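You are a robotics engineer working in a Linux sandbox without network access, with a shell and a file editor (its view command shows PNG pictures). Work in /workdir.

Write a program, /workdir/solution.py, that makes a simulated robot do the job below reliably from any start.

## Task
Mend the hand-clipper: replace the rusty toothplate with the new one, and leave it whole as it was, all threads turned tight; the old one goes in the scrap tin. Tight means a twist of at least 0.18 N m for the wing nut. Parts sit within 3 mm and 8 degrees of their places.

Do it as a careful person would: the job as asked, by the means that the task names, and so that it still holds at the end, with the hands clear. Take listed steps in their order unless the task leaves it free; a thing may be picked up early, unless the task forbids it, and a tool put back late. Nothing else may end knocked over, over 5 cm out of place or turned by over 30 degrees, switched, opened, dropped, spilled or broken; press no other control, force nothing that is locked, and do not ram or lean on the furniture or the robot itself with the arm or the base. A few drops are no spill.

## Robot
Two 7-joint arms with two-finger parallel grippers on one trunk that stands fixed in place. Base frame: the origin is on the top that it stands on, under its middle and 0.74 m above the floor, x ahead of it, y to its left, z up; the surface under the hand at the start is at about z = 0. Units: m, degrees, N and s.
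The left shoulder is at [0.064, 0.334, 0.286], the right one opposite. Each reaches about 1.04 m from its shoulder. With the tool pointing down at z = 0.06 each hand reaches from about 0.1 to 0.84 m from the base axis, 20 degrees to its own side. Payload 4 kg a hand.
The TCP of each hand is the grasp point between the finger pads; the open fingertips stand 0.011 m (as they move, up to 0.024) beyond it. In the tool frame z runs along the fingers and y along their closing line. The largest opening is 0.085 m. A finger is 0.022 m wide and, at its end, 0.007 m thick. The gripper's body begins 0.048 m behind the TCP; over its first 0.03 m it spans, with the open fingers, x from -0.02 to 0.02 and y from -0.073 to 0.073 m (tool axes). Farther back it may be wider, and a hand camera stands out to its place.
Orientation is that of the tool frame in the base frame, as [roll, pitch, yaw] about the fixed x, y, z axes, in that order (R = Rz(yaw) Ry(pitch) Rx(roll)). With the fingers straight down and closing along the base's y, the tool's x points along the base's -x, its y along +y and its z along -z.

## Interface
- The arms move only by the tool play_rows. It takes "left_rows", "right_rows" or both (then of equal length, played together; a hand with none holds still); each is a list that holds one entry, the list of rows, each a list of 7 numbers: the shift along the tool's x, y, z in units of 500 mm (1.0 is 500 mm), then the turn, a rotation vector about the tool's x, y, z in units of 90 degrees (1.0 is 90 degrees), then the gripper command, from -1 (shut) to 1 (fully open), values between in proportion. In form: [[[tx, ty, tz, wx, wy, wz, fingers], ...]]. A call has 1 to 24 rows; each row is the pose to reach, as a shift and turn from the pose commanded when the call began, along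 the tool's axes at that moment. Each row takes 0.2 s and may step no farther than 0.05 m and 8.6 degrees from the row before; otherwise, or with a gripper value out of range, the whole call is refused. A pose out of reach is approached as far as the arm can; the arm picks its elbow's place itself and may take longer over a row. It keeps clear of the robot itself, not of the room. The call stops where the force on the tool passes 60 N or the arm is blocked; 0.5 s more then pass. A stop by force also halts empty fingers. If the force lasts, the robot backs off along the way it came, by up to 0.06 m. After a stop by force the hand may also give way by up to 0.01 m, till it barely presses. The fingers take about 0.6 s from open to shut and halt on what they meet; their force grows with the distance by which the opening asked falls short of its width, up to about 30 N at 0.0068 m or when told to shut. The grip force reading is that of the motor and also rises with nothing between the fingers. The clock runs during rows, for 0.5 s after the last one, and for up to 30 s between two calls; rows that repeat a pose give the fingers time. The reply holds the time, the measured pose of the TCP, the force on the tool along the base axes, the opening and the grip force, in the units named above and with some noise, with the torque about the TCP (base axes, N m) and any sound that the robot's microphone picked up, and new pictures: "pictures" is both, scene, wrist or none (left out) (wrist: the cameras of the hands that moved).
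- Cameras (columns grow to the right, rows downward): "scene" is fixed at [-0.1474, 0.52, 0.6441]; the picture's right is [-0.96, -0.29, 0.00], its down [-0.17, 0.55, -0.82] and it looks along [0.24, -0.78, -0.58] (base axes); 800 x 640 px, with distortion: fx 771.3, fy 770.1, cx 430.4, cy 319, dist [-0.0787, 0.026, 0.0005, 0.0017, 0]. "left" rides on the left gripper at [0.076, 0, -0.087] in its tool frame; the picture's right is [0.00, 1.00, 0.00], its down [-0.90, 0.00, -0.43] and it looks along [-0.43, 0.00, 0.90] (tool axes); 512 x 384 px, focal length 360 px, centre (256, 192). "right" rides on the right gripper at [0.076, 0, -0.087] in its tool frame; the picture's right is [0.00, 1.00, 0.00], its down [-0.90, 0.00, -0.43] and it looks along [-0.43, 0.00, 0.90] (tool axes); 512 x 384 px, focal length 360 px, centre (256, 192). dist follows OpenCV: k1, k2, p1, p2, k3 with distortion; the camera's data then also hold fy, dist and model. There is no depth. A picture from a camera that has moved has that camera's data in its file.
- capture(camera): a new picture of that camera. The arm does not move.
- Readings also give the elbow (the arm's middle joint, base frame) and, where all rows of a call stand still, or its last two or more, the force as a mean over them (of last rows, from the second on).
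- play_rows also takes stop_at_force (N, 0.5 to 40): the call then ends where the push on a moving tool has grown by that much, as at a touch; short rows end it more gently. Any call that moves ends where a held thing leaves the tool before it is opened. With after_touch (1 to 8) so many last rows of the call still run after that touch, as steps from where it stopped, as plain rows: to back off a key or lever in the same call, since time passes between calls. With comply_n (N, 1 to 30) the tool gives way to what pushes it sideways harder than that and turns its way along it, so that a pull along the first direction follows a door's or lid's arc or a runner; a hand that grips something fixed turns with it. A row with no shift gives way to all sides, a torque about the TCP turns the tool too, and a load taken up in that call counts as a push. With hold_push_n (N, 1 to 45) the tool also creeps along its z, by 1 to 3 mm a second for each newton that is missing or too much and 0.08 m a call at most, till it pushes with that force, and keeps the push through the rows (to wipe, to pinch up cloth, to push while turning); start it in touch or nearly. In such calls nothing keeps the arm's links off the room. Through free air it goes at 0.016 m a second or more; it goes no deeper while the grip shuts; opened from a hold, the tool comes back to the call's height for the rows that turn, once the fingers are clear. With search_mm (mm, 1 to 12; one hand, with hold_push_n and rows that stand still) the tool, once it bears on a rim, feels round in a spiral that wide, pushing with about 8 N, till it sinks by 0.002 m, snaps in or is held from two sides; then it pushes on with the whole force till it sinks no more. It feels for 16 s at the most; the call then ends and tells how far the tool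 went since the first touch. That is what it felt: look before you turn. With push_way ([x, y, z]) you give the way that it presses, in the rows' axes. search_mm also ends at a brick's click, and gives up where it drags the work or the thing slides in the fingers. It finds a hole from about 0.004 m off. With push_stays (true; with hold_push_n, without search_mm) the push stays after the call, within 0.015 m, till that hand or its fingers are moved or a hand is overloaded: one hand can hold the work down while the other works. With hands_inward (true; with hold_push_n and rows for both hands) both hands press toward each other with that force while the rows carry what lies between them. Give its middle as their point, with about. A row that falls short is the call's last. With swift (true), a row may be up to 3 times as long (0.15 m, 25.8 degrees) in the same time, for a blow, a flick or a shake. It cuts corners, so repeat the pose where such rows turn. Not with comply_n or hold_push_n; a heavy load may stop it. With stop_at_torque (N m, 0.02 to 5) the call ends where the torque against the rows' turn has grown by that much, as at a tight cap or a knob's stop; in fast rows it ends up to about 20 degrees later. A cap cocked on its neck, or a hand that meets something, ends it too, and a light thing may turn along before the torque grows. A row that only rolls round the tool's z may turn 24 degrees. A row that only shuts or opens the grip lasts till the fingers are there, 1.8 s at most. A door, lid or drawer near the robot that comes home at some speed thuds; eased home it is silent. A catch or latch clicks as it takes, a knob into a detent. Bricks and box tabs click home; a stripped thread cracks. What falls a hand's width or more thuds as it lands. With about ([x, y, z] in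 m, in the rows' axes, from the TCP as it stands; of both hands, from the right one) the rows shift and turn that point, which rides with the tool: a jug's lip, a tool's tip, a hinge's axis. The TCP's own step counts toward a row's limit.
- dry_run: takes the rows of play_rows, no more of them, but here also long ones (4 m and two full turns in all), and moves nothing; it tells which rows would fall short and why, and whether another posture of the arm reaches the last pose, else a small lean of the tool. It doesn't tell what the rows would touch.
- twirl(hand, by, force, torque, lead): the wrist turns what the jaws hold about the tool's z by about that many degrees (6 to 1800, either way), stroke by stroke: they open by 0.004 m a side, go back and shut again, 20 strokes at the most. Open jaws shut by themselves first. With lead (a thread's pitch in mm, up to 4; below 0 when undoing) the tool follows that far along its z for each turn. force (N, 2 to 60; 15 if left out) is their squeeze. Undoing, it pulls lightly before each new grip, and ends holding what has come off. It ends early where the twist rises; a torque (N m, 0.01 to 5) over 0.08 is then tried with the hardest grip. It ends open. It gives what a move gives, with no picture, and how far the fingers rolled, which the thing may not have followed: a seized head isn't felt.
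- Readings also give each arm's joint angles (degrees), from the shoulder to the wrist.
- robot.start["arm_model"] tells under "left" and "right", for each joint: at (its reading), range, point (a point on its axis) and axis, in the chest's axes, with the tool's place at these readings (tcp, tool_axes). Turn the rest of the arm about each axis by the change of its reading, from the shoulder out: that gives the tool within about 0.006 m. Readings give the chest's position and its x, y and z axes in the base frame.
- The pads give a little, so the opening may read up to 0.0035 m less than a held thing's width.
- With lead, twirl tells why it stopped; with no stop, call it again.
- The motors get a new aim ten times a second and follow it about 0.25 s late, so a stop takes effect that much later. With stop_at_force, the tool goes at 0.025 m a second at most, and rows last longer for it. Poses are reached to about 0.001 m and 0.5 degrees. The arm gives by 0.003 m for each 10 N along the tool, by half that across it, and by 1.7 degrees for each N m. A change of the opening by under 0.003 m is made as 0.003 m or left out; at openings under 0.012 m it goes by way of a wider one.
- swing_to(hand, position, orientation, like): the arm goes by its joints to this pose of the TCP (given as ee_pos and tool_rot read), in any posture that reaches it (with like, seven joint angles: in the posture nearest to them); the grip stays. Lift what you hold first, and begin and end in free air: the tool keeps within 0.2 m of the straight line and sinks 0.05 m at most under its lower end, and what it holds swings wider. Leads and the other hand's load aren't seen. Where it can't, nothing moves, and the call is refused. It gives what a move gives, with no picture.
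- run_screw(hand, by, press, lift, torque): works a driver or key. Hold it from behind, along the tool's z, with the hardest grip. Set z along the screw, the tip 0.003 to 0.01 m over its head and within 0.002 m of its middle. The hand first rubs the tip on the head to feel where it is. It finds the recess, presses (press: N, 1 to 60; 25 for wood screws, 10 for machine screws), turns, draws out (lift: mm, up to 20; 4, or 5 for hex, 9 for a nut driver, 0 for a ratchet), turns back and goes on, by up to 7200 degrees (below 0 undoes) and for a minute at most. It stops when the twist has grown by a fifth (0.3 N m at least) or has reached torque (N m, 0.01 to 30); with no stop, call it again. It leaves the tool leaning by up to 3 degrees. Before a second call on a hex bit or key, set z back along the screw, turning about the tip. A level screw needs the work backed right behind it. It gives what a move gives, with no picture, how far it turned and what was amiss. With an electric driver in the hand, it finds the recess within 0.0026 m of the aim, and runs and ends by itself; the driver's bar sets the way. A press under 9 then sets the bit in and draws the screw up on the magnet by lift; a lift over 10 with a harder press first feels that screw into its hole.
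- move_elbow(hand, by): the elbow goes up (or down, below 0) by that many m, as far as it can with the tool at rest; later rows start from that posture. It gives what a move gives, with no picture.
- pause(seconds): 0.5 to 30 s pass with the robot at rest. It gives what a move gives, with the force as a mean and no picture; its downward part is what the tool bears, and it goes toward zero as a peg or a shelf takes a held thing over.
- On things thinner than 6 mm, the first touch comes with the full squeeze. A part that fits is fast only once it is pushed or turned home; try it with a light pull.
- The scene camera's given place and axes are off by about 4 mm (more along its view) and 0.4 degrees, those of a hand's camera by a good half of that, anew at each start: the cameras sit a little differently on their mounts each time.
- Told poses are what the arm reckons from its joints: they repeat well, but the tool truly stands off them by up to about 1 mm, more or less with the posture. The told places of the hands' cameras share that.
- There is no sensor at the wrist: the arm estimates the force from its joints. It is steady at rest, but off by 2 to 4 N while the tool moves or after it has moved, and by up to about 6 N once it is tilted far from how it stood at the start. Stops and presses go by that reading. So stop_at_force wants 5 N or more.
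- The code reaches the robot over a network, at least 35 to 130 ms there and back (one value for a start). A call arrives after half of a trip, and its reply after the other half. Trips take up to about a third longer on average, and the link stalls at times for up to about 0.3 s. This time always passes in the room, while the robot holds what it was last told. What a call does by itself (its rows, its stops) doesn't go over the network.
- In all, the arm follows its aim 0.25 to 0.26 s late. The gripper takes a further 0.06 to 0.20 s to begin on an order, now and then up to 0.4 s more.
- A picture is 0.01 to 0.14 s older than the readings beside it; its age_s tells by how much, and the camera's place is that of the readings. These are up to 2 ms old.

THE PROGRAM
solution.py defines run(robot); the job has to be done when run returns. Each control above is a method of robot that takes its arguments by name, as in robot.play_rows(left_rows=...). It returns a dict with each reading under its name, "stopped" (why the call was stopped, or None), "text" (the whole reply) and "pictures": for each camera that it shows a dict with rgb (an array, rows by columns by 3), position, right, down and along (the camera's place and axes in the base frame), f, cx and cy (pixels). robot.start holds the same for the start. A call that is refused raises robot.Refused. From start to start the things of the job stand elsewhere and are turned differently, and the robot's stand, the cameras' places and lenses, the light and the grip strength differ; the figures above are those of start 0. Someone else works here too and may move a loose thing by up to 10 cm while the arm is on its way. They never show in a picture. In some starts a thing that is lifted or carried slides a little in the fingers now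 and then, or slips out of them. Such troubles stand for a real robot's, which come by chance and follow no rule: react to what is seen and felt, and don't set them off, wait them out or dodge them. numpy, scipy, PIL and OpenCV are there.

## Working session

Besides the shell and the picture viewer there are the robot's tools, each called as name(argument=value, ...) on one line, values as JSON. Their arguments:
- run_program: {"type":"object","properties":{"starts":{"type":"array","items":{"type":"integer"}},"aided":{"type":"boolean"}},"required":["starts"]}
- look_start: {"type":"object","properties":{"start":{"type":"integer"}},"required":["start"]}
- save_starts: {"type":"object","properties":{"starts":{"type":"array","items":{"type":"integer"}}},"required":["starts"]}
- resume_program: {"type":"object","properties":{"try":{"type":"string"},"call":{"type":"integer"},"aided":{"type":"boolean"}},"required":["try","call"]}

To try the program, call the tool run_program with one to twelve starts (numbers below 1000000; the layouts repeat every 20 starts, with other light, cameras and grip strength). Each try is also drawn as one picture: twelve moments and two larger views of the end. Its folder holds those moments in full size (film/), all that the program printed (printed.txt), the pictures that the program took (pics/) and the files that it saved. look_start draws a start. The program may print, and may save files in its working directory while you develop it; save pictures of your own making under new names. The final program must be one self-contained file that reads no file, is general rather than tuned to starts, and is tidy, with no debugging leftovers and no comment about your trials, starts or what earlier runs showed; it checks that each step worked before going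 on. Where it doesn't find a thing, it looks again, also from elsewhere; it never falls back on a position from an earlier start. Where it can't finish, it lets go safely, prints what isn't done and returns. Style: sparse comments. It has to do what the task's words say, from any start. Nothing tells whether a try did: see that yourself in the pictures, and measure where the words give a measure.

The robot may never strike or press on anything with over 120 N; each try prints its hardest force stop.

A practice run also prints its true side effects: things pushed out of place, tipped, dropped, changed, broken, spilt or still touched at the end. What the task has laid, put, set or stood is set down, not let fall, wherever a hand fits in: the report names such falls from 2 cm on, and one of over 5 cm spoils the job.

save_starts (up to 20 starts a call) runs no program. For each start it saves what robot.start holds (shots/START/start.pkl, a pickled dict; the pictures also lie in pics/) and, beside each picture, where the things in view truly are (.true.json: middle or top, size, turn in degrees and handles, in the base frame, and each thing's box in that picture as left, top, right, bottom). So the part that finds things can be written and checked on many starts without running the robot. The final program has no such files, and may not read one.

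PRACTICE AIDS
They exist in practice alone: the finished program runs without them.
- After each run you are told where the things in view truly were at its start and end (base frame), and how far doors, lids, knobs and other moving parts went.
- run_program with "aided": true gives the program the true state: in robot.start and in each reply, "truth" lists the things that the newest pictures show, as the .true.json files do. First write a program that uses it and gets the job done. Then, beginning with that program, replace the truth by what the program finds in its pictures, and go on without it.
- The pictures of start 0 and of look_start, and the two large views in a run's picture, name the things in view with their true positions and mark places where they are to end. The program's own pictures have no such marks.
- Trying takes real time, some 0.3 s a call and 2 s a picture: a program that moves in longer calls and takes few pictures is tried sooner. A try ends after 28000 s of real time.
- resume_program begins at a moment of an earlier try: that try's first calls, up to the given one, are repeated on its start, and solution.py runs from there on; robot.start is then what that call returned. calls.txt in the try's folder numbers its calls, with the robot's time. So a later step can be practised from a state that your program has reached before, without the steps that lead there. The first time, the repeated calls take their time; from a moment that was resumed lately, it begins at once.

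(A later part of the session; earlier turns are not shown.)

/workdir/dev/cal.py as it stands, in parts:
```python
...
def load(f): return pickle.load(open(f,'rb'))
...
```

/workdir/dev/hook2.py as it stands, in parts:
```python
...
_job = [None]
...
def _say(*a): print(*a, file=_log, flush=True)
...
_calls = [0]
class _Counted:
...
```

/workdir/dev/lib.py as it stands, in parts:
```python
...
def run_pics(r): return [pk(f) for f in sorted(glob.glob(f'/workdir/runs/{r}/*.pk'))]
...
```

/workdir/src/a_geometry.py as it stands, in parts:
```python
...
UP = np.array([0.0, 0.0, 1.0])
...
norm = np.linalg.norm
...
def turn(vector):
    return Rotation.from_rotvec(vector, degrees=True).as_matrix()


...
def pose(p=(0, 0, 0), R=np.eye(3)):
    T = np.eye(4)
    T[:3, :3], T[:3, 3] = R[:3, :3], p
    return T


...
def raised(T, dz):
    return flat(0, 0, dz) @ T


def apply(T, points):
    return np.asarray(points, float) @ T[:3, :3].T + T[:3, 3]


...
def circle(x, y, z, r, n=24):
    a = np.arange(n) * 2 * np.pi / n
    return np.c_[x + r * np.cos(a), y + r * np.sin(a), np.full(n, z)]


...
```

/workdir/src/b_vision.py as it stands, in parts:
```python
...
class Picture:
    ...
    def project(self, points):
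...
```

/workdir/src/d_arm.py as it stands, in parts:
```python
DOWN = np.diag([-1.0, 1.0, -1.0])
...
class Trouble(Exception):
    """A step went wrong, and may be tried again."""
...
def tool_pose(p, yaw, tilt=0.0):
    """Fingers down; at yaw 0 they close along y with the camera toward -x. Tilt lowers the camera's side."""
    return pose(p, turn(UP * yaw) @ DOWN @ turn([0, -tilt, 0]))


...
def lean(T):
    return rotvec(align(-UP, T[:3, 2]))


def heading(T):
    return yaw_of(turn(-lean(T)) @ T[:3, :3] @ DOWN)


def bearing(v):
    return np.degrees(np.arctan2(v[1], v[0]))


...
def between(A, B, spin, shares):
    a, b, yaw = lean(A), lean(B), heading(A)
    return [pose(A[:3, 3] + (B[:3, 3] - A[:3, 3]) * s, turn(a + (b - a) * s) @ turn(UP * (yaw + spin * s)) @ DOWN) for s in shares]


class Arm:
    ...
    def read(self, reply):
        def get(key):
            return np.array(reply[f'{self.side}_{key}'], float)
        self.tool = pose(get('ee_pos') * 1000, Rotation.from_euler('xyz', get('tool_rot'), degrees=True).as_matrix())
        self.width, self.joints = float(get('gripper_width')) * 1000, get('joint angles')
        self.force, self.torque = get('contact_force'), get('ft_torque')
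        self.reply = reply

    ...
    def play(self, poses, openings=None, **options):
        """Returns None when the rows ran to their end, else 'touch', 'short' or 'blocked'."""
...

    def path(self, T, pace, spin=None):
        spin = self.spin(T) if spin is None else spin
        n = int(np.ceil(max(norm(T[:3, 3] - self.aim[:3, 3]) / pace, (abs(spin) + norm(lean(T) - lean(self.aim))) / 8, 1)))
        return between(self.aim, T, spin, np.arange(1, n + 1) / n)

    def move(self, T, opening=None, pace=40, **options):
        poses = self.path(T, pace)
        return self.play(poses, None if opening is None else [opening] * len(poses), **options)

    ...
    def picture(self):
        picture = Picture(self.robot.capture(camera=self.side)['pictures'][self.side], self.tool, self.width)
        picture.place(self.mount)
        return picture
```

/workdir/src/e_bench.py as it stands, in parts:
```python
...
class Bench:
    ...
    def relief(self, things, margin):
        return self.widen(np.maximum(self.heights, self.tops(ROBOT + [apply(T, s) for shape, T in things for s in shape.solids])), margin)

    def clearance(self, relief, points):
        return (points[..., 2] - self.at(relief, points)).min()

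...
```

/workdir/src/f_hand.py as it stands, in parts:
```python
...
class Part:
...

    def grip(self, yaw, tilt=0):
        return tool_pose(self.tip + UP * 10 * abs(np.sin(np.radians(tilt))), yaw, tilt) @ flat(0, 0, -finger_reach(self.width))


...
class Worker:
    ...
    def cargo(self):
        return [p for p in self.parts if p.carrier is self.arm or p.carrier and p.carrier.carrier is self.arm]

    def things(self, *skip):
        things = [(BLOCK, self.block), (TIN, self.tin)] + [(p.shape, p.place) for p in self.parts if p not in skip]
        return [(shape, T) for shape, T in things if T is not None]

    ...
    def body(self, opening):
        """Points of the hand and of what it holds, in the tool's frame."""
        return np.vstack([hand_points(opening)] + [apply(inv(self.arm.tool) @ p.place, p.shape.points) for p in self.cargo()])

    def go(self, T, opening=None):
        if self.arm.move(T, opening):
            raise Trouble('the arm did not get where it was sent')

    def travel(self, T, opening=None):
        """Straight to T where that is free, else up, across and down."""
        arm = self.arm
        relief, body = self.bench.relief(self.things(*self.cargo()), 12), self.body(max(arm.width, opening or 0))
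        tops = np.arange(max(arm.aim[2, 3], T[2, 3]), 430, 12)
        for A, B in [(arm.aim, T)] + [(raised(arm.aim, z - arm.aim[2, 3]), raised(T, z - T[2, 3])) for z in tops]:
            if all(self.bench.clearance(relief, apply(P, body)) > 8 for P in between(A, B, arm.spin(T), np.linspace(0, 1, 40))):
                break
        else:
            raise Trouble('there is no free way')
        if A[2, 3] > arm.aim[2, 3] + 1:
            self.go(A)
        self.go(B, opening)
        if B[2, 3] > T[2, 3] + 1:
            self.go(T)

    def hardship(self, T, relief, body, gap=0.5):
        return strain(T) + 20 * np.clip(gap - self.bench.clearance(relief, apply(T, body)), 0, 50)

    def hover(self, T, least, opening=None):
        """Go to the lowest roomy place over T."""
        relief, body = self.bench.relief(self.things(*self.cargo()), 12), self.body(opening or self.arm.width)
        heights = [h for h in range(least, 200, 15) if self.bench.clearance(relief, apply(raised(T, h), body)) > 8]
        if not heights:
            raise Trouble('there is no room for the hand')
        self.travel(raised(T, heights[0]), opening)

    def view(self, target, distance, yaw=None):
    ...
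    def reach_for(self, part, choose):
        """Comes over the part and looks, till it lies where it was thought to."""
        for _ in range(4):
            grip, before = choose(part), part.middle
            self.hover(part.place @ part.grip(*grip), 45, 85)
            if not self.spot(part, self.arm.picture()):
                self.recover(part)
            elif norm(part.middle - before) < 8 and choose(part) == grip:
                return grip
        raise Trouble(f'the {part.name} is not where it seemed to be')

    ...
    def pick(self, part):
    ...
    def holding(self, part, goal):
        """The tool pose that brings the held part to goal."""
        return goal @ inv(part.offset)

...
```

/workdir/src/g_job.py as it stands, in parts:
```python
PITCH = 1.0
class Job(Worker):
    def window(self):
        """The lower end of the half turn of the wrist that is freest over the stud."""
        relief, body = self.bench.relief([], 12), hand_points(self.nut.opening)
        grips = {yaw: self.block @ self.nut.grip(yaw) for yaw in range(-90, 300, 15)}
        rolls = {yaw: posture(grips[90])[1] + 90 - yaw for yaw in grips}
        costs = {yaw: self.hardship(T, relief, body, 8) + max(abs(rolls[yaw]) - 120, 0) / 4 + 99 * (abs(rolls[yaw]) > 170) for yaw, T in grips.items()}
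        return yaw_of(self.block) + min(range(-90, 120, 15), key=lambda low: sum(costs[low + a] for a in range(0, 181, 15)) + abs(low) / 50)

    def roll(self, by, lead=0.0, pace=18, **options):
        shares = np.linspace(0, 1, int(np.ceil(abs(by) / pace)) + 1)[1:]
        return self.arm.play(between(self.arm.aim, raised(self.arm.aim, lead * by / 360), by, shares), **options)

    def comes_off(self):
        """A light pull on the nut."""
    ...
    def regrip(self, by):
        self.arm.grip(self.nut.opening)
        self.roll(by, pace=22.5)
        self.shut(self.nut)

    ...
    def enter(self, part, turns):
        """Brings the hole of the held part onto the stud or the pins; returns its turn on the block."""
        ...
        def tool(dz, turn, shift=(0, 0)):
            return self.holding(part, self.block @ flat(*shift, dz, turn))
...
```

```bash
cd /workdir; python - <<'E'
s=open('src/f_hand.py').read()
s=s.replace('''        relief, body = self.bench.relief(self.things(*self.cargo()), 12), self.body(opening or self.arm.width)
        heights = [h for h in range(least, 200, 15) if self.bench.clearance(relief, apply(raised(T, h), body)) > 8]
        if not heights:
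            raise Trouble('there is no room for the hand')
        self.travel(raised(T, heights[0]), opening)
''','''        relief = self.bench.relief(self.things(*self.cargo()), 12)
        for height in range(least, 300, 15):
            for opening in openings:
                if self.bench.clearance(relief, apply(raised(T, height), self.body(opening or self.arm.width))) > 8:
                    return self.travel(raised(T, height), opening)
        raise Trouble('there is no room for the hand')
''').replace("def hover(self, T, least, opening=None):","def hover(self, T, least, openings=(None,)):")
s=s.replace("self.hover(part.place @ part.grip(*grip), 45, 85)","self.hover(part.place @ part.grip(*grip), 45, (85, 60, part.opening))")
s=s.replace('''        relief, body = self.bench.relief(self.things(*self.cargo()), 12), self.body(max(arm.width, opening or 0))
''','''        relief, body = self.bench.relief(self.things(*self.cargo()), 12), self.body(opening or arm.width)
''')
s=s.replace('''        if A[2, 3] > arm.aim[2, 3] + 1:
            self.go(A)
''','''        if A[2, 3] > arm.aim[2, 3] + 1:
            self.go(A)
        if opening and opening < arm.opening:
            arm.grip(opening)
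''')
open('src/f_hand.py','w').write(s)
E
cat > dev/x1.py <<'E'
def extra(job):
    nut, arm, low = job.nut, job.arm, job.window()
    job.pick(nut)
    job.enter(nut, [low + 180 - heading(job.holding(nut, job.block))])
    def rep(w):
        tr = [t for t in arm.reply.get('truth') or [] if t['name'] == 'wing nut']
        _say(w, 'call', _calls[0], arm.tool[:3, 3], 'aim %.1f' % arm.aim[2, 3], 'h %.1f' % heading(arm.tool), 'w %.1f' % arm.width, 'F', arm.force, 'tq', arm.torque, [l[:100] for l in arm.reply['text'].split('\n') if 'sound' in l or 'hear' in l or 'stopped' in l])
    def look():
        arm.picture(); t = [t for t in _last[0] if t['name'] == 'wing nut'][0]; _say('     nut', t['centre'], t['yaw'], t['tilt'], t['foot_top_z'])
    rep('touch'); look()
    arm.move(raised(arm.aim, -1.5)); rep('press')
    job.roll(-180, PITCH, 12); rep('roll'); look()
    free = job.comes_off(); rep(f'free {free}'); look()
    if free: return
    for k in range(18):
        job.regrip(180)
        r = job.roll(-180, PITCH, 12, stop_at_torque=0.4); rep(f'roll {r}'); look()
        if r: break
    arm.read(job.arm.robot.pause(seconds=1)); rep('pause'); _say(arm.reply['text'])
E
dev/build.sh runs/014_start5/state10.sv dev/x1.py
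```

```text
resume at call 358
```

resume_program(try="014_start5", call=358, aided=true)

```text
start 5: the program ran to its end; ended at 427 s after 2 calls; force stops 0; side effects: none; picture: runs/015_start5/film.png
truly, at the start (base frame, m): new toothplate middle [0.134, -0.136, 0.007], turned -31.0 degrees; thumb handle middle [0.222, -0.229, 0.044], turned 0.0 degrees; finger lever middle [0.253, -0.224, 0.047], turned 0.0 degrees; head cover middle [0.24, -0.166, 0.051], turned 0.0 degrees; brass washer middle [0.24, -0.165, 0.066], turned 0.0 degrees; wing nut middle [0.24, -0.165, 0.079], turned 0.0 degrees; rusty toothplate middle [0.24, -0.143, 0.042], turned 0.0 degrees; scrap tin top [0.221, 0.109, 0.004], turned 144.0 degrees; clipper leaflet middle [0.524, -0.203, 0.133], turned -94.0 degrees
truly, at the end (base frame, m): new toothplate middle [0.24, -0.143, 0.042], turned 0.0 degrees; thumb handle middle [0.222, -0.229, 0.043], turned 1.0 degrees; finger lever middle [0.252, -0.224, 0.047], turned 0.0 degrees; head cover middle [0.241, -0.166, 0.051], turned 0.0 degrees; brass washer middle [0.141, -0.212, 0.004], turned 0.0 degrees; rusty toothplate middle [0.221, 0.108, 0.011], turned 0.0 degrees; clipper leaflet middle [0.524, -0.203, 0.133], turned -94.0 degrees; scrap tin middle [0.221, 0.109, 0.012], turned 144.0 degrees
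FAILED 11 put on the washer Trouble('there is no free way') call 359
```

```bash
cd /workdir; cat runs/015_start5/log.txt | grep -v "shut\|play {'stop_at_tor" | cut -c1-200 | head -90
```

```text
11 put on the washer
Traceback (most recent call last):
  File "solution.py", line 1187, in run
    try: job.attempt(name, step) if hasattr(job, 'attempt') else step()
                                                                 ~~~~^^
  File "solution.py", line 1082, in <lambda>
    yield f'put on the {part.name}', lambda: self.put_on(part)
                                             ~~~~~~~~~~~^^^^^^
  File "solution.py", line 1056, in put_on
    while self.pick(part):
          ~~~~~~~~~^^^^^^
  File "solution.py", line 1144, in f
    r = real(self, *a, **k)
  File "solution.py", line 882, in pick
    yaw, tilt = self.reach_for(part, self.choose_grip)
                ~~~~~~~~~~~~~~^^^^^^^^^^^^^^^^^^^^^^^^
  File "solution.py", line 869, in reach_for
    self.hover(part.place @ part.grip(*grip), 45, (85, 60, part.opening))
    ~~~~~~~~~~^^^^^^^^^^^^^^^^^^^^^^^^^^^^^^^^^^^^^^^^^^^^^^^^^^^^^^^^^^^
  File "solution.py", line 737, in hover
    return self.travel(raised(T, height), opening)
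           ~~~~~~~~~~~^^^^^^^^^^^^^^^^^^^^^^^^^^^^
  File "solution.py", line 719, in travel
    raise Trouble('there is no free way')
<run_path>.Trouble: there is no free way
```

```bash
cd /workdir; python - <<'E'
s=open('src/f_hand.py').read()
i=s.index("    def go(self"); j=s.index("    def hardship")
s=s[:i]+'''    def go(self, T, opening=None, spin=None):
        if self.arm.move(T, opening, spin=spin):
            raise Trouble('the arm did not get where it was sent')

    def routes(self, T):
        """Ways to T as a first pose and legs with their turns: straight, or ever higher, turning on the way or at one point of it."""
        start, spin = self.arm.aim, self.arm.spin(T)
        yield start, [(T, spin)]
        for z in np.arange(max(start[2, 3], T[2, 3]), 430, 14):
            A, B = raised(start, z - start[2, 3]), raised(T, z - T[2, 3])
            yield A, [(B, spin)]
            for via in (A, B, tool_pose((320, 0, z), 0)):
                yield A, [(headed(via, heading(A)), 0), (headed(via, heading(B)), spin), (B, 0)]

    def travel(self, T, opening=None):
        arm = self.arm
        relief, body = self.bench.relief(self.things(*self.cargo()), 12), self.body(opening or arm.width)
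        for first, legs in self.routes(T):
            poses = (P for A, (B, spin) in zip([first] + [B for B, _ in legs], legs) for P in between(A, B, spin, np.linspace(0, 1, 30)))
            if all(self.bench.clearance(relief, apply(P, body)) > 8 for P in poses):
                break
        else:
            raise Trouble('there is no free way')
        if first[2, 3] > arm.aim[2, 3] + 1:
            self.go(first)
        if opening and opening < arm.opening:
            arm.grip(opening)
        for B, spin in legs + [(T, 0)]:
            if not np.allclose(B, arm.aim, atol=0.01):
                self.go(B, opening, spin)

'''+s[j:]
open('src/f_hand.py','w').write(s)
s=open('src/d_arm.py').read()
s=s.replace('''def bearing(v):''','''def headed(T, yaw):
    return pose(T[:3, 3], turn(lean(T)) @ turn(UP * yaw) @ DOWN)


def bearing(v):''')
i=s.index("    def path("); j=s.index("    def grip(")
s=s[:i]+'''    def move(self, T, opening=None, pace=40, spin=None, **options):
        spin = self.spin(T) if spin is None else spin
        n = int(np.ceil(max(norm(T[:3, 3] - self.aim[:3, 3]) / pace, (abs(spin) + norm(lean(T) - lean(self.aim))) / 8, 1)))
        return self.play(between(self.aim, T, spin, np.arange(1, n + 1) / n), None if opening is None else [opening] * n, **options)

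'''+s[j:]
open('src/d_arm.py','w').write(s)
E
dev/build.sh runs/014_start5/state10.sv dev/x1.py
```

```text
resume at call 358
```

resume_program(try="014_start5", call=358, aided=true)

```text
start 5: the program ran to its end; ended at 614 s after 137 calls; force stops 0; side effects: hc nut is still touched; picture: runs/016_start5/film.png
truly, at the start (base frame, m): new toothplate middle [0.134, -0.136, 0.007], turned -31.0 degrees; thumb handle middle [0.222, -0.229, 0.044], turned 0.0 degrees; finger lever middle [0.253, -0.224, 0.047], turned 0.0 degrees; head cover middle [0.24, -0.166, 0.051], turned 0.0 degrees; brass washer middle [0.24, -0.165, 0.066], turned 0.0 degrees; wing nut middle [0.24, -0.165, 0.079], turned 0.0 degrees; rusty toothplate middle [0.24, -0.143, 0.042], turned 0.0 degrees; scrap tin top [0.221, 0.109, 0.004], turned 144.0 degrees; clipper leaflet middle [0.524, -0.203, 0.133], turned -94.0 degrees
truly, at the end (base frame, m): thumb handle middle [0.222, -0.229, 0.044], turned 1.0 degrees; finger lever middle [0.252, -0.224, 0.047], turned 0.0 degrees; coil spring middle [0.239, -0.187, 0.05], turned 0.0 degrees; head cover middle [0.24, -0.166, 0.051], turned 0.0 degrees; brass washer middle [0.24, -0.164, 0.066], turned 10.0 degrees; wing nut middle [0.24, -0.165, 0.079], turned -34.0 degrees; clipper leaflet middle [0.524, -0.203, 0.133], turned -94.0 degrees; scrap tin middle [0.221, 0.109, 0.012], turned 144.0 degrees
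    blocked [ 239.8 -165.3   96.5] t 612.4 ['stopped in row 5 (left hand): the torque grew by the amount asked; the commanded pose is now the measured one']
ALL DONE t 614.0 calls 495
```

```bash
cd /workdir; cat runs/016_start5/log.txt | grep -v "shut\|play {'stop_at_tor" | cut -c1-200 | head -90
```

```text
11 put on the washer
   t440 spot #64 washer (141.7 -212.0 -62.0 y18.7 t0.0) w60.0 True
      play {'stop_at_force': 8} None at [ 142.3 -211.7   25.3] goal [ 141.67 -211.99   25.87] F [ 0.5 -3.   1.2] tq [0.37 0.2  0.06] q7 117.5 []
   t449 pick #65 washer (141.6 -212.0 -42.5 y18.9 t0.1) w19.9 0
      block 0.68 [0.38 0.48] -0.07
      regard #66 washer still 0.60 slid 0.74 d [-0.84  0.12  0.81] [-0.01 -0.48 -0.03]  true-est [-0.5  0.7  0.1] tilt 0
      block 0.69 [-0.23 -0.14] -0.05
      regard #67 washer still 0.60 slid 0.70 d [-0.67  0.14  0.71] [ 0.02 -0.69 -0.03]  true-est [-0.6  0.5  0. ] tilt 0
      play {'stop_at_force': 5} None at [ 239.9 -164.1   97.1] goal [ 239.7  -164.28   97.  ] F [-0.2 -3.2 -1.2] tq [ 0.28 -0.22  0.06] q7 120.3 []
   t459 enter #67 washer (241.1 -164.2 9.1 y30.0 t0.2) w19.9 30
      play {'stop_at_force': 7} None at [ 239.9 -164.4   91. ] goal [ 239.7  -164.28   91.  ] F [ 0.9 -1.   1.3] tq [0.03 0.14 0.05] q7 120.1 []
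      play {'stop_at_force': 5} None at [ 240.  -164.5   87.5] goal [ 239.7  -164.28   86.  ] F [-1.6 -3.3  3.4] tq [ 0.36 -0.12 -0.02] q7 120.0 []
   t465 spot #70 washer (240.5 -164.0 -0.0 y28.8 t0.0) w85.1 True
   done call 396 cpu 1
   t465 window #70  w85.1 -0.07771547851954352
   t467 spot #71 wing nut (237.1 -56.0 -70.0 y-0.6 t0.0) w85.1 True
      play {'stop_at_force': 8} None at [236.9 -56.   26.7] goal [237.08 -56.03  27.13] F [-0.7 -4.2 -0.1] tq [ 0.46 -0.14  0.06] q7 93.9 []
   t478 pick #72 wing nut (237.8 -56.5 -49.2 y-0.6 t0.1) w14.1 0
      block 0.70 [-0.44 -0.05] 0.12
      regard #73 wing nut still 0.22 slid 0.40 d [ 0.21 -0.23  0.59] [-0.71 -0.83  0.04] SLID true-est [1.4 0.1 1.2] tilt 0
      block 0.70 [-0.08 -0.24] 0.05
      regard #74 wing nut still 0.48 slid 0.51 d [ 0.18 -0.   -0.82] [ 0.03  1.99 -0.11]  true-est [1.  0.  1.7] tilt 1
      play {'stop_at_force': 5} touch at [ 240.5 -164.9  104.4] goal [ 240.19 -164.63   98.18] F [ 0.1 -0.9  0.3] tq [0.12 0.06 0.08] q7 -55.1 []
   t494 enter #74 wing nut (240.8 -165.3 7.2 y-179.6 t0.3) w14.1 180.22974466506196
touch call 427 [ 240.5 -164.9  104.4] aim 104.5 h -179.8 w 14.1 F [ 0.1 -0.9  0.3] tq [0.12 0.06 0.08] ['stopped in row 7 (left hand): the force on the tool changed by as much as was asked; the comman
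     nut [0.241, -0.165, 0.088] 1.0 1 [0.078, 0.097]
press call 429 [ 239.6 -165.   102.1] aim 103.0 h -179.8 w 14.1 F [-3.2 -5.6  0.1] tq [ 0.36 -0.1  -0.01] []
roll call 430 [ 239.6 -164.9  101.7] aim 102.5 h -0.2 w 14.1 F [-1.1 -4.8 -0.1] tq [0.17 0.12 0.07] []
     nut [0.24, -0.165, 0.085] -175.0 0 [0.075, 0.094]
free False call 433 [ 239.6 -164.9  101.7] aim 102.5 h -0.3 w 14.1 F [-0.9 -5.  -0.1] tq [0.2  0.14 0.02] []
     nut [0.24, -0.165, 0.085] -175.0 0 [0.075, 0.094]
roll None call 438 [ 239.  -165.   102.1] aim 102.0 h -0.5 w 13.7 F [-4.4 -5.2 -0.8] tq [ 0.5  -0.19  0.03] []
     nut [0.24, -0.165, 0.084] 9.0 0 [0.075, 0.094]
roll None call 443 [ 239.7 -164.8  101.4] aim 101.5 h -0.1 w 13.1 F [-3.3 -3.8  1.3] tq [ 0.22 -0.29  0.1 ] []
     nut [0.24, -0.165, 0.084] -160.0 0 [0.074, 0.093]
roll None call 448 [ 239.  -164.8  100.6] aim 101.0 h -0.3 w 13.1 F [-0.5 -3.7 -0.3] tq [0.11 0.39 0.02] []
     nut [0.24, -0.165, 0.083] 20.0 0 [0.074, 0.093]
roll None call 453 [ 238.3 -164.9  100.7] aim 100.5 h -0.4 w 13.1 F [-3.4 -2.9 -0.6] tq [ 0.29 -0.08  0.12] []
     nut [0.24, -0.165, 0.083] -160.0 0 [0.073, 0.092]
roll None call 458 [ 238.6 -165.    99.7] aim 100.0 h -0.5 w 13.1 F [-4.8 -1.8  0.2] tq [ 0.13 -0.24  0.09] []
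     nut [0.24, -0.165, 0.082] 20.0 0 [0.073, 0.092]
roll None call 463 [ 239.2 -165.1   99.5] aim 99.5 h -0.4 w 13.1 F [-2.  -3.8 -0.3] tq [0.34 0.04 0.01] []
     nut [0.24, -0.165, 0.082] -160.0 0 [0.072, 0.091]
roll None call 468 [ 239. -165.   99.] aim 99.0 h -0.5 w 13.1 F [-4.  -3.1 -0.1] tq [ 0.22 -0.09  0.17] []
     nut [0.24, -0.165, 0.081] 20.0 0 [0.072, 0.091]
roll None call 473 [ 238.6 -164.9   98.3] aim 98.5 h -0.3 w 13.1 F [-3.6 -4.8 -0.3] tq [ 0.32  0.09 -0.03] []
     nut [0.24, -0.165, 0.081] -160.0 0 [0.071, 0.09]
roll None call 478 [ 238.7 -164.8   98.2] aim 98.0 h -0.2 w 13.1 F [-1.5 -5.8  0.4] tq [ 0.27 -0.07  0.04] []
     nut [0.24, -0.165, 0.08] 20.0 0 [0.071, 0.09]
roll None call 483 [ 238.7 -164.9   98.1] aim 97.5 h -0.6 w 13.1 F [-2.3 -2.7  0.3] tq [0.2  0.11 0.05] []
     nut [0.24, -0.165, 0.08] -161.0 0 [0.07, 0.089]
roll None call 488 [ 238.2 -165.    97.7] aim 97.0 h -0.3 w 13.1 F [-2.9 -3.9  2.1] tq [ 0.48 -0.16  0.13] []
     nut [0.24, -0.165, 0.079] 20.0 0 [0.07, 0.089]
roll blocked call 493 [ 239.8 -165.3   96.5] aim 96.5 h 125.3 w 13.1 F [-0.9 -2.   0. ] tq [0.13 0.1  0.  ] ['stopped in row 5 (left hand): the torque grew by the amount asked; the commanded pose is n
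     nut [0.24, -0.165, 0.079] -35.0 0 [0.069, 0.089]
pause call 495 [ 239.8 -165.3   96.5] aim 96.5 h 125.6 w 13.1 F [-0.2 -1.8 -0.2] tq [0.22 0.05 0.11] []
t: 614.0
left_ee_pos: [0.2398, -0.1653, 0.0965]
left_tool_rot: [-179.3, -0.8, -54.4]
left_contact_force: [-0.2, -1.8, -0.2]
left_mean force: [-0.1, -2.03, -0.77]
left_ft_torque: [0.22, 0.05, 0.11]
left_gripper_width: 0.0131
left_gripper_force: 44.9
left_joint angles: [98.7, 49.6, 50.9, 88.5, -41.3, 61.6, 16.5]
left_elbow: [0.0191, 0.0089, 0.555]
right_ee_pos: [0.1116, -0.6253, 0.3998]
right_tool_rot: [179.9, 0.1, 128.8]
right_contact_force: [0.9, 0.4, -0.5]
right_mean force: [0.91, 0.47, -0.49]
right_ft_torque: [0.11, 0.03, 0.01]
right_gripper_width: 0.0851
right_gripper_force: 0.1
right_joint angles: [-20.2, -6.0, 54.4, 92.8, 4.7, 90.7, -156.6]
right_elbow: [0.0209, -0.324, 0.7051]
chest position: [0.0, -0.0, 0.2858]
chest axes: [[1.0, 0.0, 0.0], [0.0, 1.0, 0.0], [0.0, 0.0, 1.0]]
```

```bash
cd /workdir; cat > dev/x2.py <<'E'
def run(robot):
    job = _job[0] = Job(_Counted(robot)); arm = job.arm; arm.opening = 0
    def rep(w):
        arm.picture(); t = [t for t in _last[0] if t['name'] == 'wing nut'][0]
        _say(w, 'aim %.1f h %.1f' % (heading(arm.aim), heading(arm.tool)), 'w %.1f' % arm.width, 'tq', arm.torque, 'nut', t['yaw'], [l[:100] for l in arm.reply['text'].split('\n') if 'sound' in l or 'hear' in l or 'stopped' in l])
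    rep('0')
    job.roll(4); rep('back')
    for k in range(9): job.roll(-2.5); rep(k)
    job.roll(5); rep('back')
    for k in range(9): job.roll(8); rep('back')
E
dev/build.sh - dev/x2.py; cat > /tmp/a.py <<'E'
exec(open('/workdir/dev/lib.py').read())
P=run_pics('013_start5')
ims=[]
for p in (P[3],P[5]):
    im=cv2.resize(p.rgb[...,::-1],None,fx=1.4,fy=1.4)
    for z in range(110,400,30):
        for k,c in ((0,(0,0,255)),(0.27,(0,255,0))):
            u=p.project(np.array([-k*(z-110),0,z]))*1.4; cv2.circle(im,(int(u[0]),int(u[1])),3,c,-1)
    ims.append(im[250:])
d=pickle.load(open('/workdir/shots/0/start.pkl','rb')); p=Picture(d['pictures']['scene']); im=p.rgb[...,::-1].copy()
for z in range(110,700,30):
    for k,c in ((0,(0,0,255)),(0.27,(0,255,0))):
        u=p.project(np.array([-k*(z-110),0,z])); cv2.circle(im,(int(u[0]),int(u[1])),3,c,-1)
ims.append(cv2.resize(im[:580,300:],None,fx=.5,fy=.5))
cv2.imwrite('/tmp/m1.png',np.hstack([i[:285] for i in ims]))
E
python /tmp/a.py
```

```text
(no output)
```

resume_program(try="016_start5", call=495, aided=true)

```text
start 5: the program ran to its end; ended at 631 s after 41 calls; force stops 0; side effects: hc nut is still touched; picture: runs/017_start5/film.png
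truly, at the start (base frame, m): new toothplate middle [0.134, -0.136, 0.007], turned -31.0 degrees; thumb handle middle [0.222, -0.229, 0.044], turned 0.0 degrees; finger lever middle [0.253, -0.224, 0.047], turned 0.0 degrees; head cover middle [0.24, -0.166, 0.051], turned 0.0 degrees; brass washer middle [0.24, -0.165, 0.066], turned 0.0 degrees; wing nut middle [0.24, -0.165, 0.079], turned 0.0 degrees; rusty toothplate middle [0.24, -0.143, 0.042], turned 0.0 degrees; scrap tin top [0.221, 0.109, 0.004], turned 144.0 degrees; clipper leaflet middle [0.524, -0.203, 0.133], turned -94.0 degrees
truly, at the end (base frame, m): new toothplate middle [0.24, -0.143, 0.042], turned 0.0 degrees; thumb handle middle [0.222, -0.229, 0.044], turned 1.0 degrees; finger lever middle [0.252, -0.224, 0.047], turned 0.0 degrees; head cover middle [0.241, -0.166, 0.051], turned 0.0 degrees; brass washer middle [0.24, -0.164, 0.066], turned 11.0 degrees; wing nut middle [0.24, -0.165, 0.079], turned 32.0 degrees; clipper leaflet middle [0.524, -0.203, 0.133], turned -94.0 degrees; scrap tin middle [0.221, 0.109, 0.012], turned 144.0 degrees
```

```bash
cd /workdir; cat runs/017_start5/log.txt | cut -c1-200 | head -90
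```

```text
0 aim 134.8 h 134.8 w 13.1 tq [-0.06  0.1   0.1 ] nut -25.0 []
back aim 138.8 h 138.8 w 13.1 tq [ 0.15  0.01 -0.03] nut -21.0 []
0 aim 136.3 h 136.6 w 12.7 tq [0.16 0.07 0.18] nut -22.0 []
1 aim 133.8 h 134.3 w 12.7 tq [ 0.23 -0.12  0.25] nut -24.0 []
2 aim 131.3 h 132.0 w 12.7 tq [ 0.47 -0.11  0.22] nut -27.0 []
3 aim 128.8 h 129.5 w 13.1 tq [ 0.26 -0.15  0.21] nut -29.0 []
4 aim 126.3 h 127.1 w 13.1 tq [-0.1  0.1  0.4] nut -31.0 []
5 aim 123.8 h 124.2 w 13.1 tq [ 0.21 -0.01  0.1 ] nut -34.0 []
6 aim 121.3 h 122.1 w 13.1 tq [ 0.47 -0.11  0.41] nut -36.0 []
7 aim 118.8 h 119.5 w 13.1 tq [0.35 0.28 0.38] nut -38.0 []
8 aim 116.3 h 116.9 w 13.1 tq [0.4  0.23 0.34] nut -41.0 []
back aim 121.3 h 120.9 w 13.1 tq [ 0.31 -0.18 -0.17] nut -40.0 []
back aim 129.3 h 129.3 w 13.1 tq [ 0.38 -0.17 -0.11] nut -33.0 []
back aim 137.3 h 137.0 w 13.1 tq [ 0.36 -0.08 -0.1 ] nut -25.0 []
back aim 145.3 h 145.2 w 13.1 tq [ 0.3   0.12 -0.24] nut -17.0 []
back aim 153.3 h 153.2 w 13.1 tq [ 0.26  0.16 -0.05] nut -9.0 []
back aim 161.3 h 161.2 w 13.1 tq [ 0.34  0.01 -0.01] nut -1.0 []
back aim 169.3 h 169.2 w 13.1 tq [ 0.09 -0.04  0.  ] nut 7.0 []
back aim 177.3 h 177.4 w 13.1 tq [ 0.02 -0.14  0.03] nut 16.0 []
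back aim -174.7 h -174.6 w 13.1 tq [ 0.34 -0.01  0.13] nut 24.0 []
back aim -166.7 h -166.6 w 13.1 tq [0.28 0.02 0.05] nut 32.0 []
```

View /tmp/m1.png

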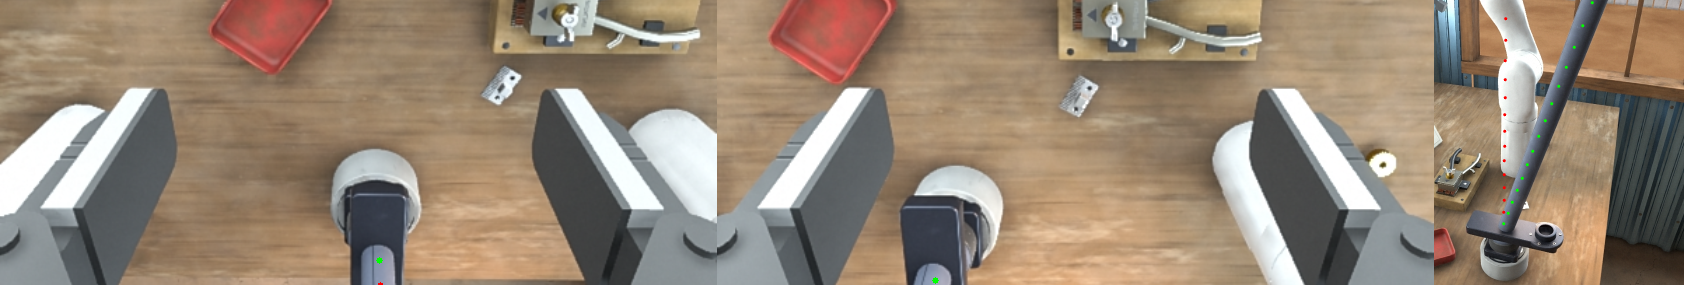

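```bash
cd /workdir; cat > dev/x2.py <<'E'
def run(robot):
    job = _job[0] = Job(_Counted(robot)); arm = job.arm; arm.opening = 0
    def rep(w):
        s = [l[:100] for l in arm.reply['text'].split('\n') if 'sound' in l or 'hear' in l or 'stopped' in l]
        q = []
        for _ in range(5): arm.read(robot.pause(seconds=0.5)); q.append(arm.torque[2])
        arm.picture(); t = [t for t in _last[0] if t['name'] == 'wing nut'][0]
        _say(w, 'aim %.1f d %.1f' % (heading(arm.aim), heading(arm.tool) - heading(arm.aim)), 'w %.1f' % arm.width, 'tq', np.array(q), '%.2f' % np.mean(q), 'nut', t['yaw'], s)
    rep('0')
    for k in range(14): job.roll(-9); rep(k)
E
dev/build.sh - dev/x2.py
```

```text
(no output)
```

resume_program(try="016_start5", call=495, aided=true)

```text
start 5: the program ran to its end; ended at 704 s after 104 calls; force stops 0; side effects: hc nut is still touched; picture: runs/018_start5/film.png
truly, at the start (base frame, m): new toothplate middle [0.134, -0.136, 0.007], turned -31.0 degrees; thumb handle middle [0.222, -0.229, 0.044], turned 0.0 degrees; finger lever middle [0.253, -0.224, 0.047], turned 0.0 degrees; head cover middle [0.24, -0.166, 0.051], turned 0.0 degrees; brass washer middle [0.24, -0.165, 0.066], turned 0.0 degrees; wing nut middle [0.24, -0.165, 0.079], turned 0.0 degrees; rusty toothplate middle [0.24, -0.143, 0.042], turned 0.0 degrees; scrap tin top [0.221, 0.109, 0.004], turned 144.0 degrees; clipper leaflet middle [0.524, -0.203, 0.133], turned -94.0 degrees
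truly, at the end (base frame, m): new toothplate middle [0.24, -0.143, 0.042], turned 0.0 degrees; thumb handle middle [0.223, -0.229, 0.044], turned 1.0 degrees; finger lever middle [0.252, -0.225, 0.047], turned -1.0 degrees; head cover middle [0.241, -0.166, 0.051], turned -1.0 degrees; brass washer middle [0.24, -0.165, 0.065], turned 10.0 degrees; wing nut middle [0.24, -0.165, 0.079], turned -139.0 degrees; rusty toothplate middle [0.221, 0.108, 0.011], turned 0.0 degrees; scrap tin top [0.221, 0.109, 0.004], turned 144.0 degrees; clipper leaflet middle [0.524, -0.203, 0.133], turned -94.0 degrees; scrap tin middle [0.221, 0.109, 0.012], turned 144.0 degrees
```

```bash
cd /workdir; cat runs/018_start5/log.txt | cut -c1-200 | head -90
```

```text
0 aim 134.8 d 0.1 w 13.1 tq [0.14 0.16 0.08 0.14 0.1 ] 0.12 nut -25.0 []
0 aim 125.8 d 0.4 w 12.7 tq [0.29 0.23 0.18 0.26 0.17] 0.23 nut -32.0 []
1 aim 116.8 d 0.3 w 13.1 tq [0.25 0.2  0.1  0.16 0.14] 0.17 nut -41.0 []
2 aim 107.8 d 0.3 w 13.1 tq [0.25 0.27 0.2  0.22 0.04] 0.20 nut -50.0 []
3 aim 98.8 d 0.5 w 13.1 tq [0.37 0.23 0.25 0.27 0.13] 0.25 nut -58.0 []
4 aim 89.8 d 0.5 w 13.1 tq [0.55 0.34 0.42 0.28 0.28] 0.37 nut -67.0 []
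5 aim 80.8 d 0.7 w 13.1 tq [0.51 0.5  0.44 0.53 0.29] 0.45 nut -76.0 []
6 aim 71.8 d 0.9 w 13.7 tq [0.76 0.63 0.57 0.62 0.58] 0.63 nut -84.0 []
7 aim 62.8 d 0.9 w 13.7 tq [0.97 0.9  0.76 0.64 0.6 ] 0.77 nut -93.0 []
8 aim 53.8 d 1.2 w 13.7 tq [0.95 0.85 0.73 0.6  0.54] 0.73 nut -101.0 []
9 aim 44.8 d 1.4 w 13.7 tq [1.03 1.01 0.77 0.83 0.67] 0.86 nut -110.0 []
10 aim 35.8 d 1.6 w 14.1 tq [1.22 1.18 1.22 1.1  1.15] 1.17 nut -118.0 []
11 aim 26.8 d 2.0 w 14.4 tq [1.28 1.04 0.93 0.95 0.85] 1.01 nut -126.0 []
12 aim 17.8 d 2.2 w 15.6 tq [1.33 1.29 1.26 1.39 1.29] 1.31 nut -132.0 []
13 aim 8.8 d 2.5 w 16.3 tq [1.46 1.31 1.42 1.45 1.39] 1.41 nut -139.0 []
```

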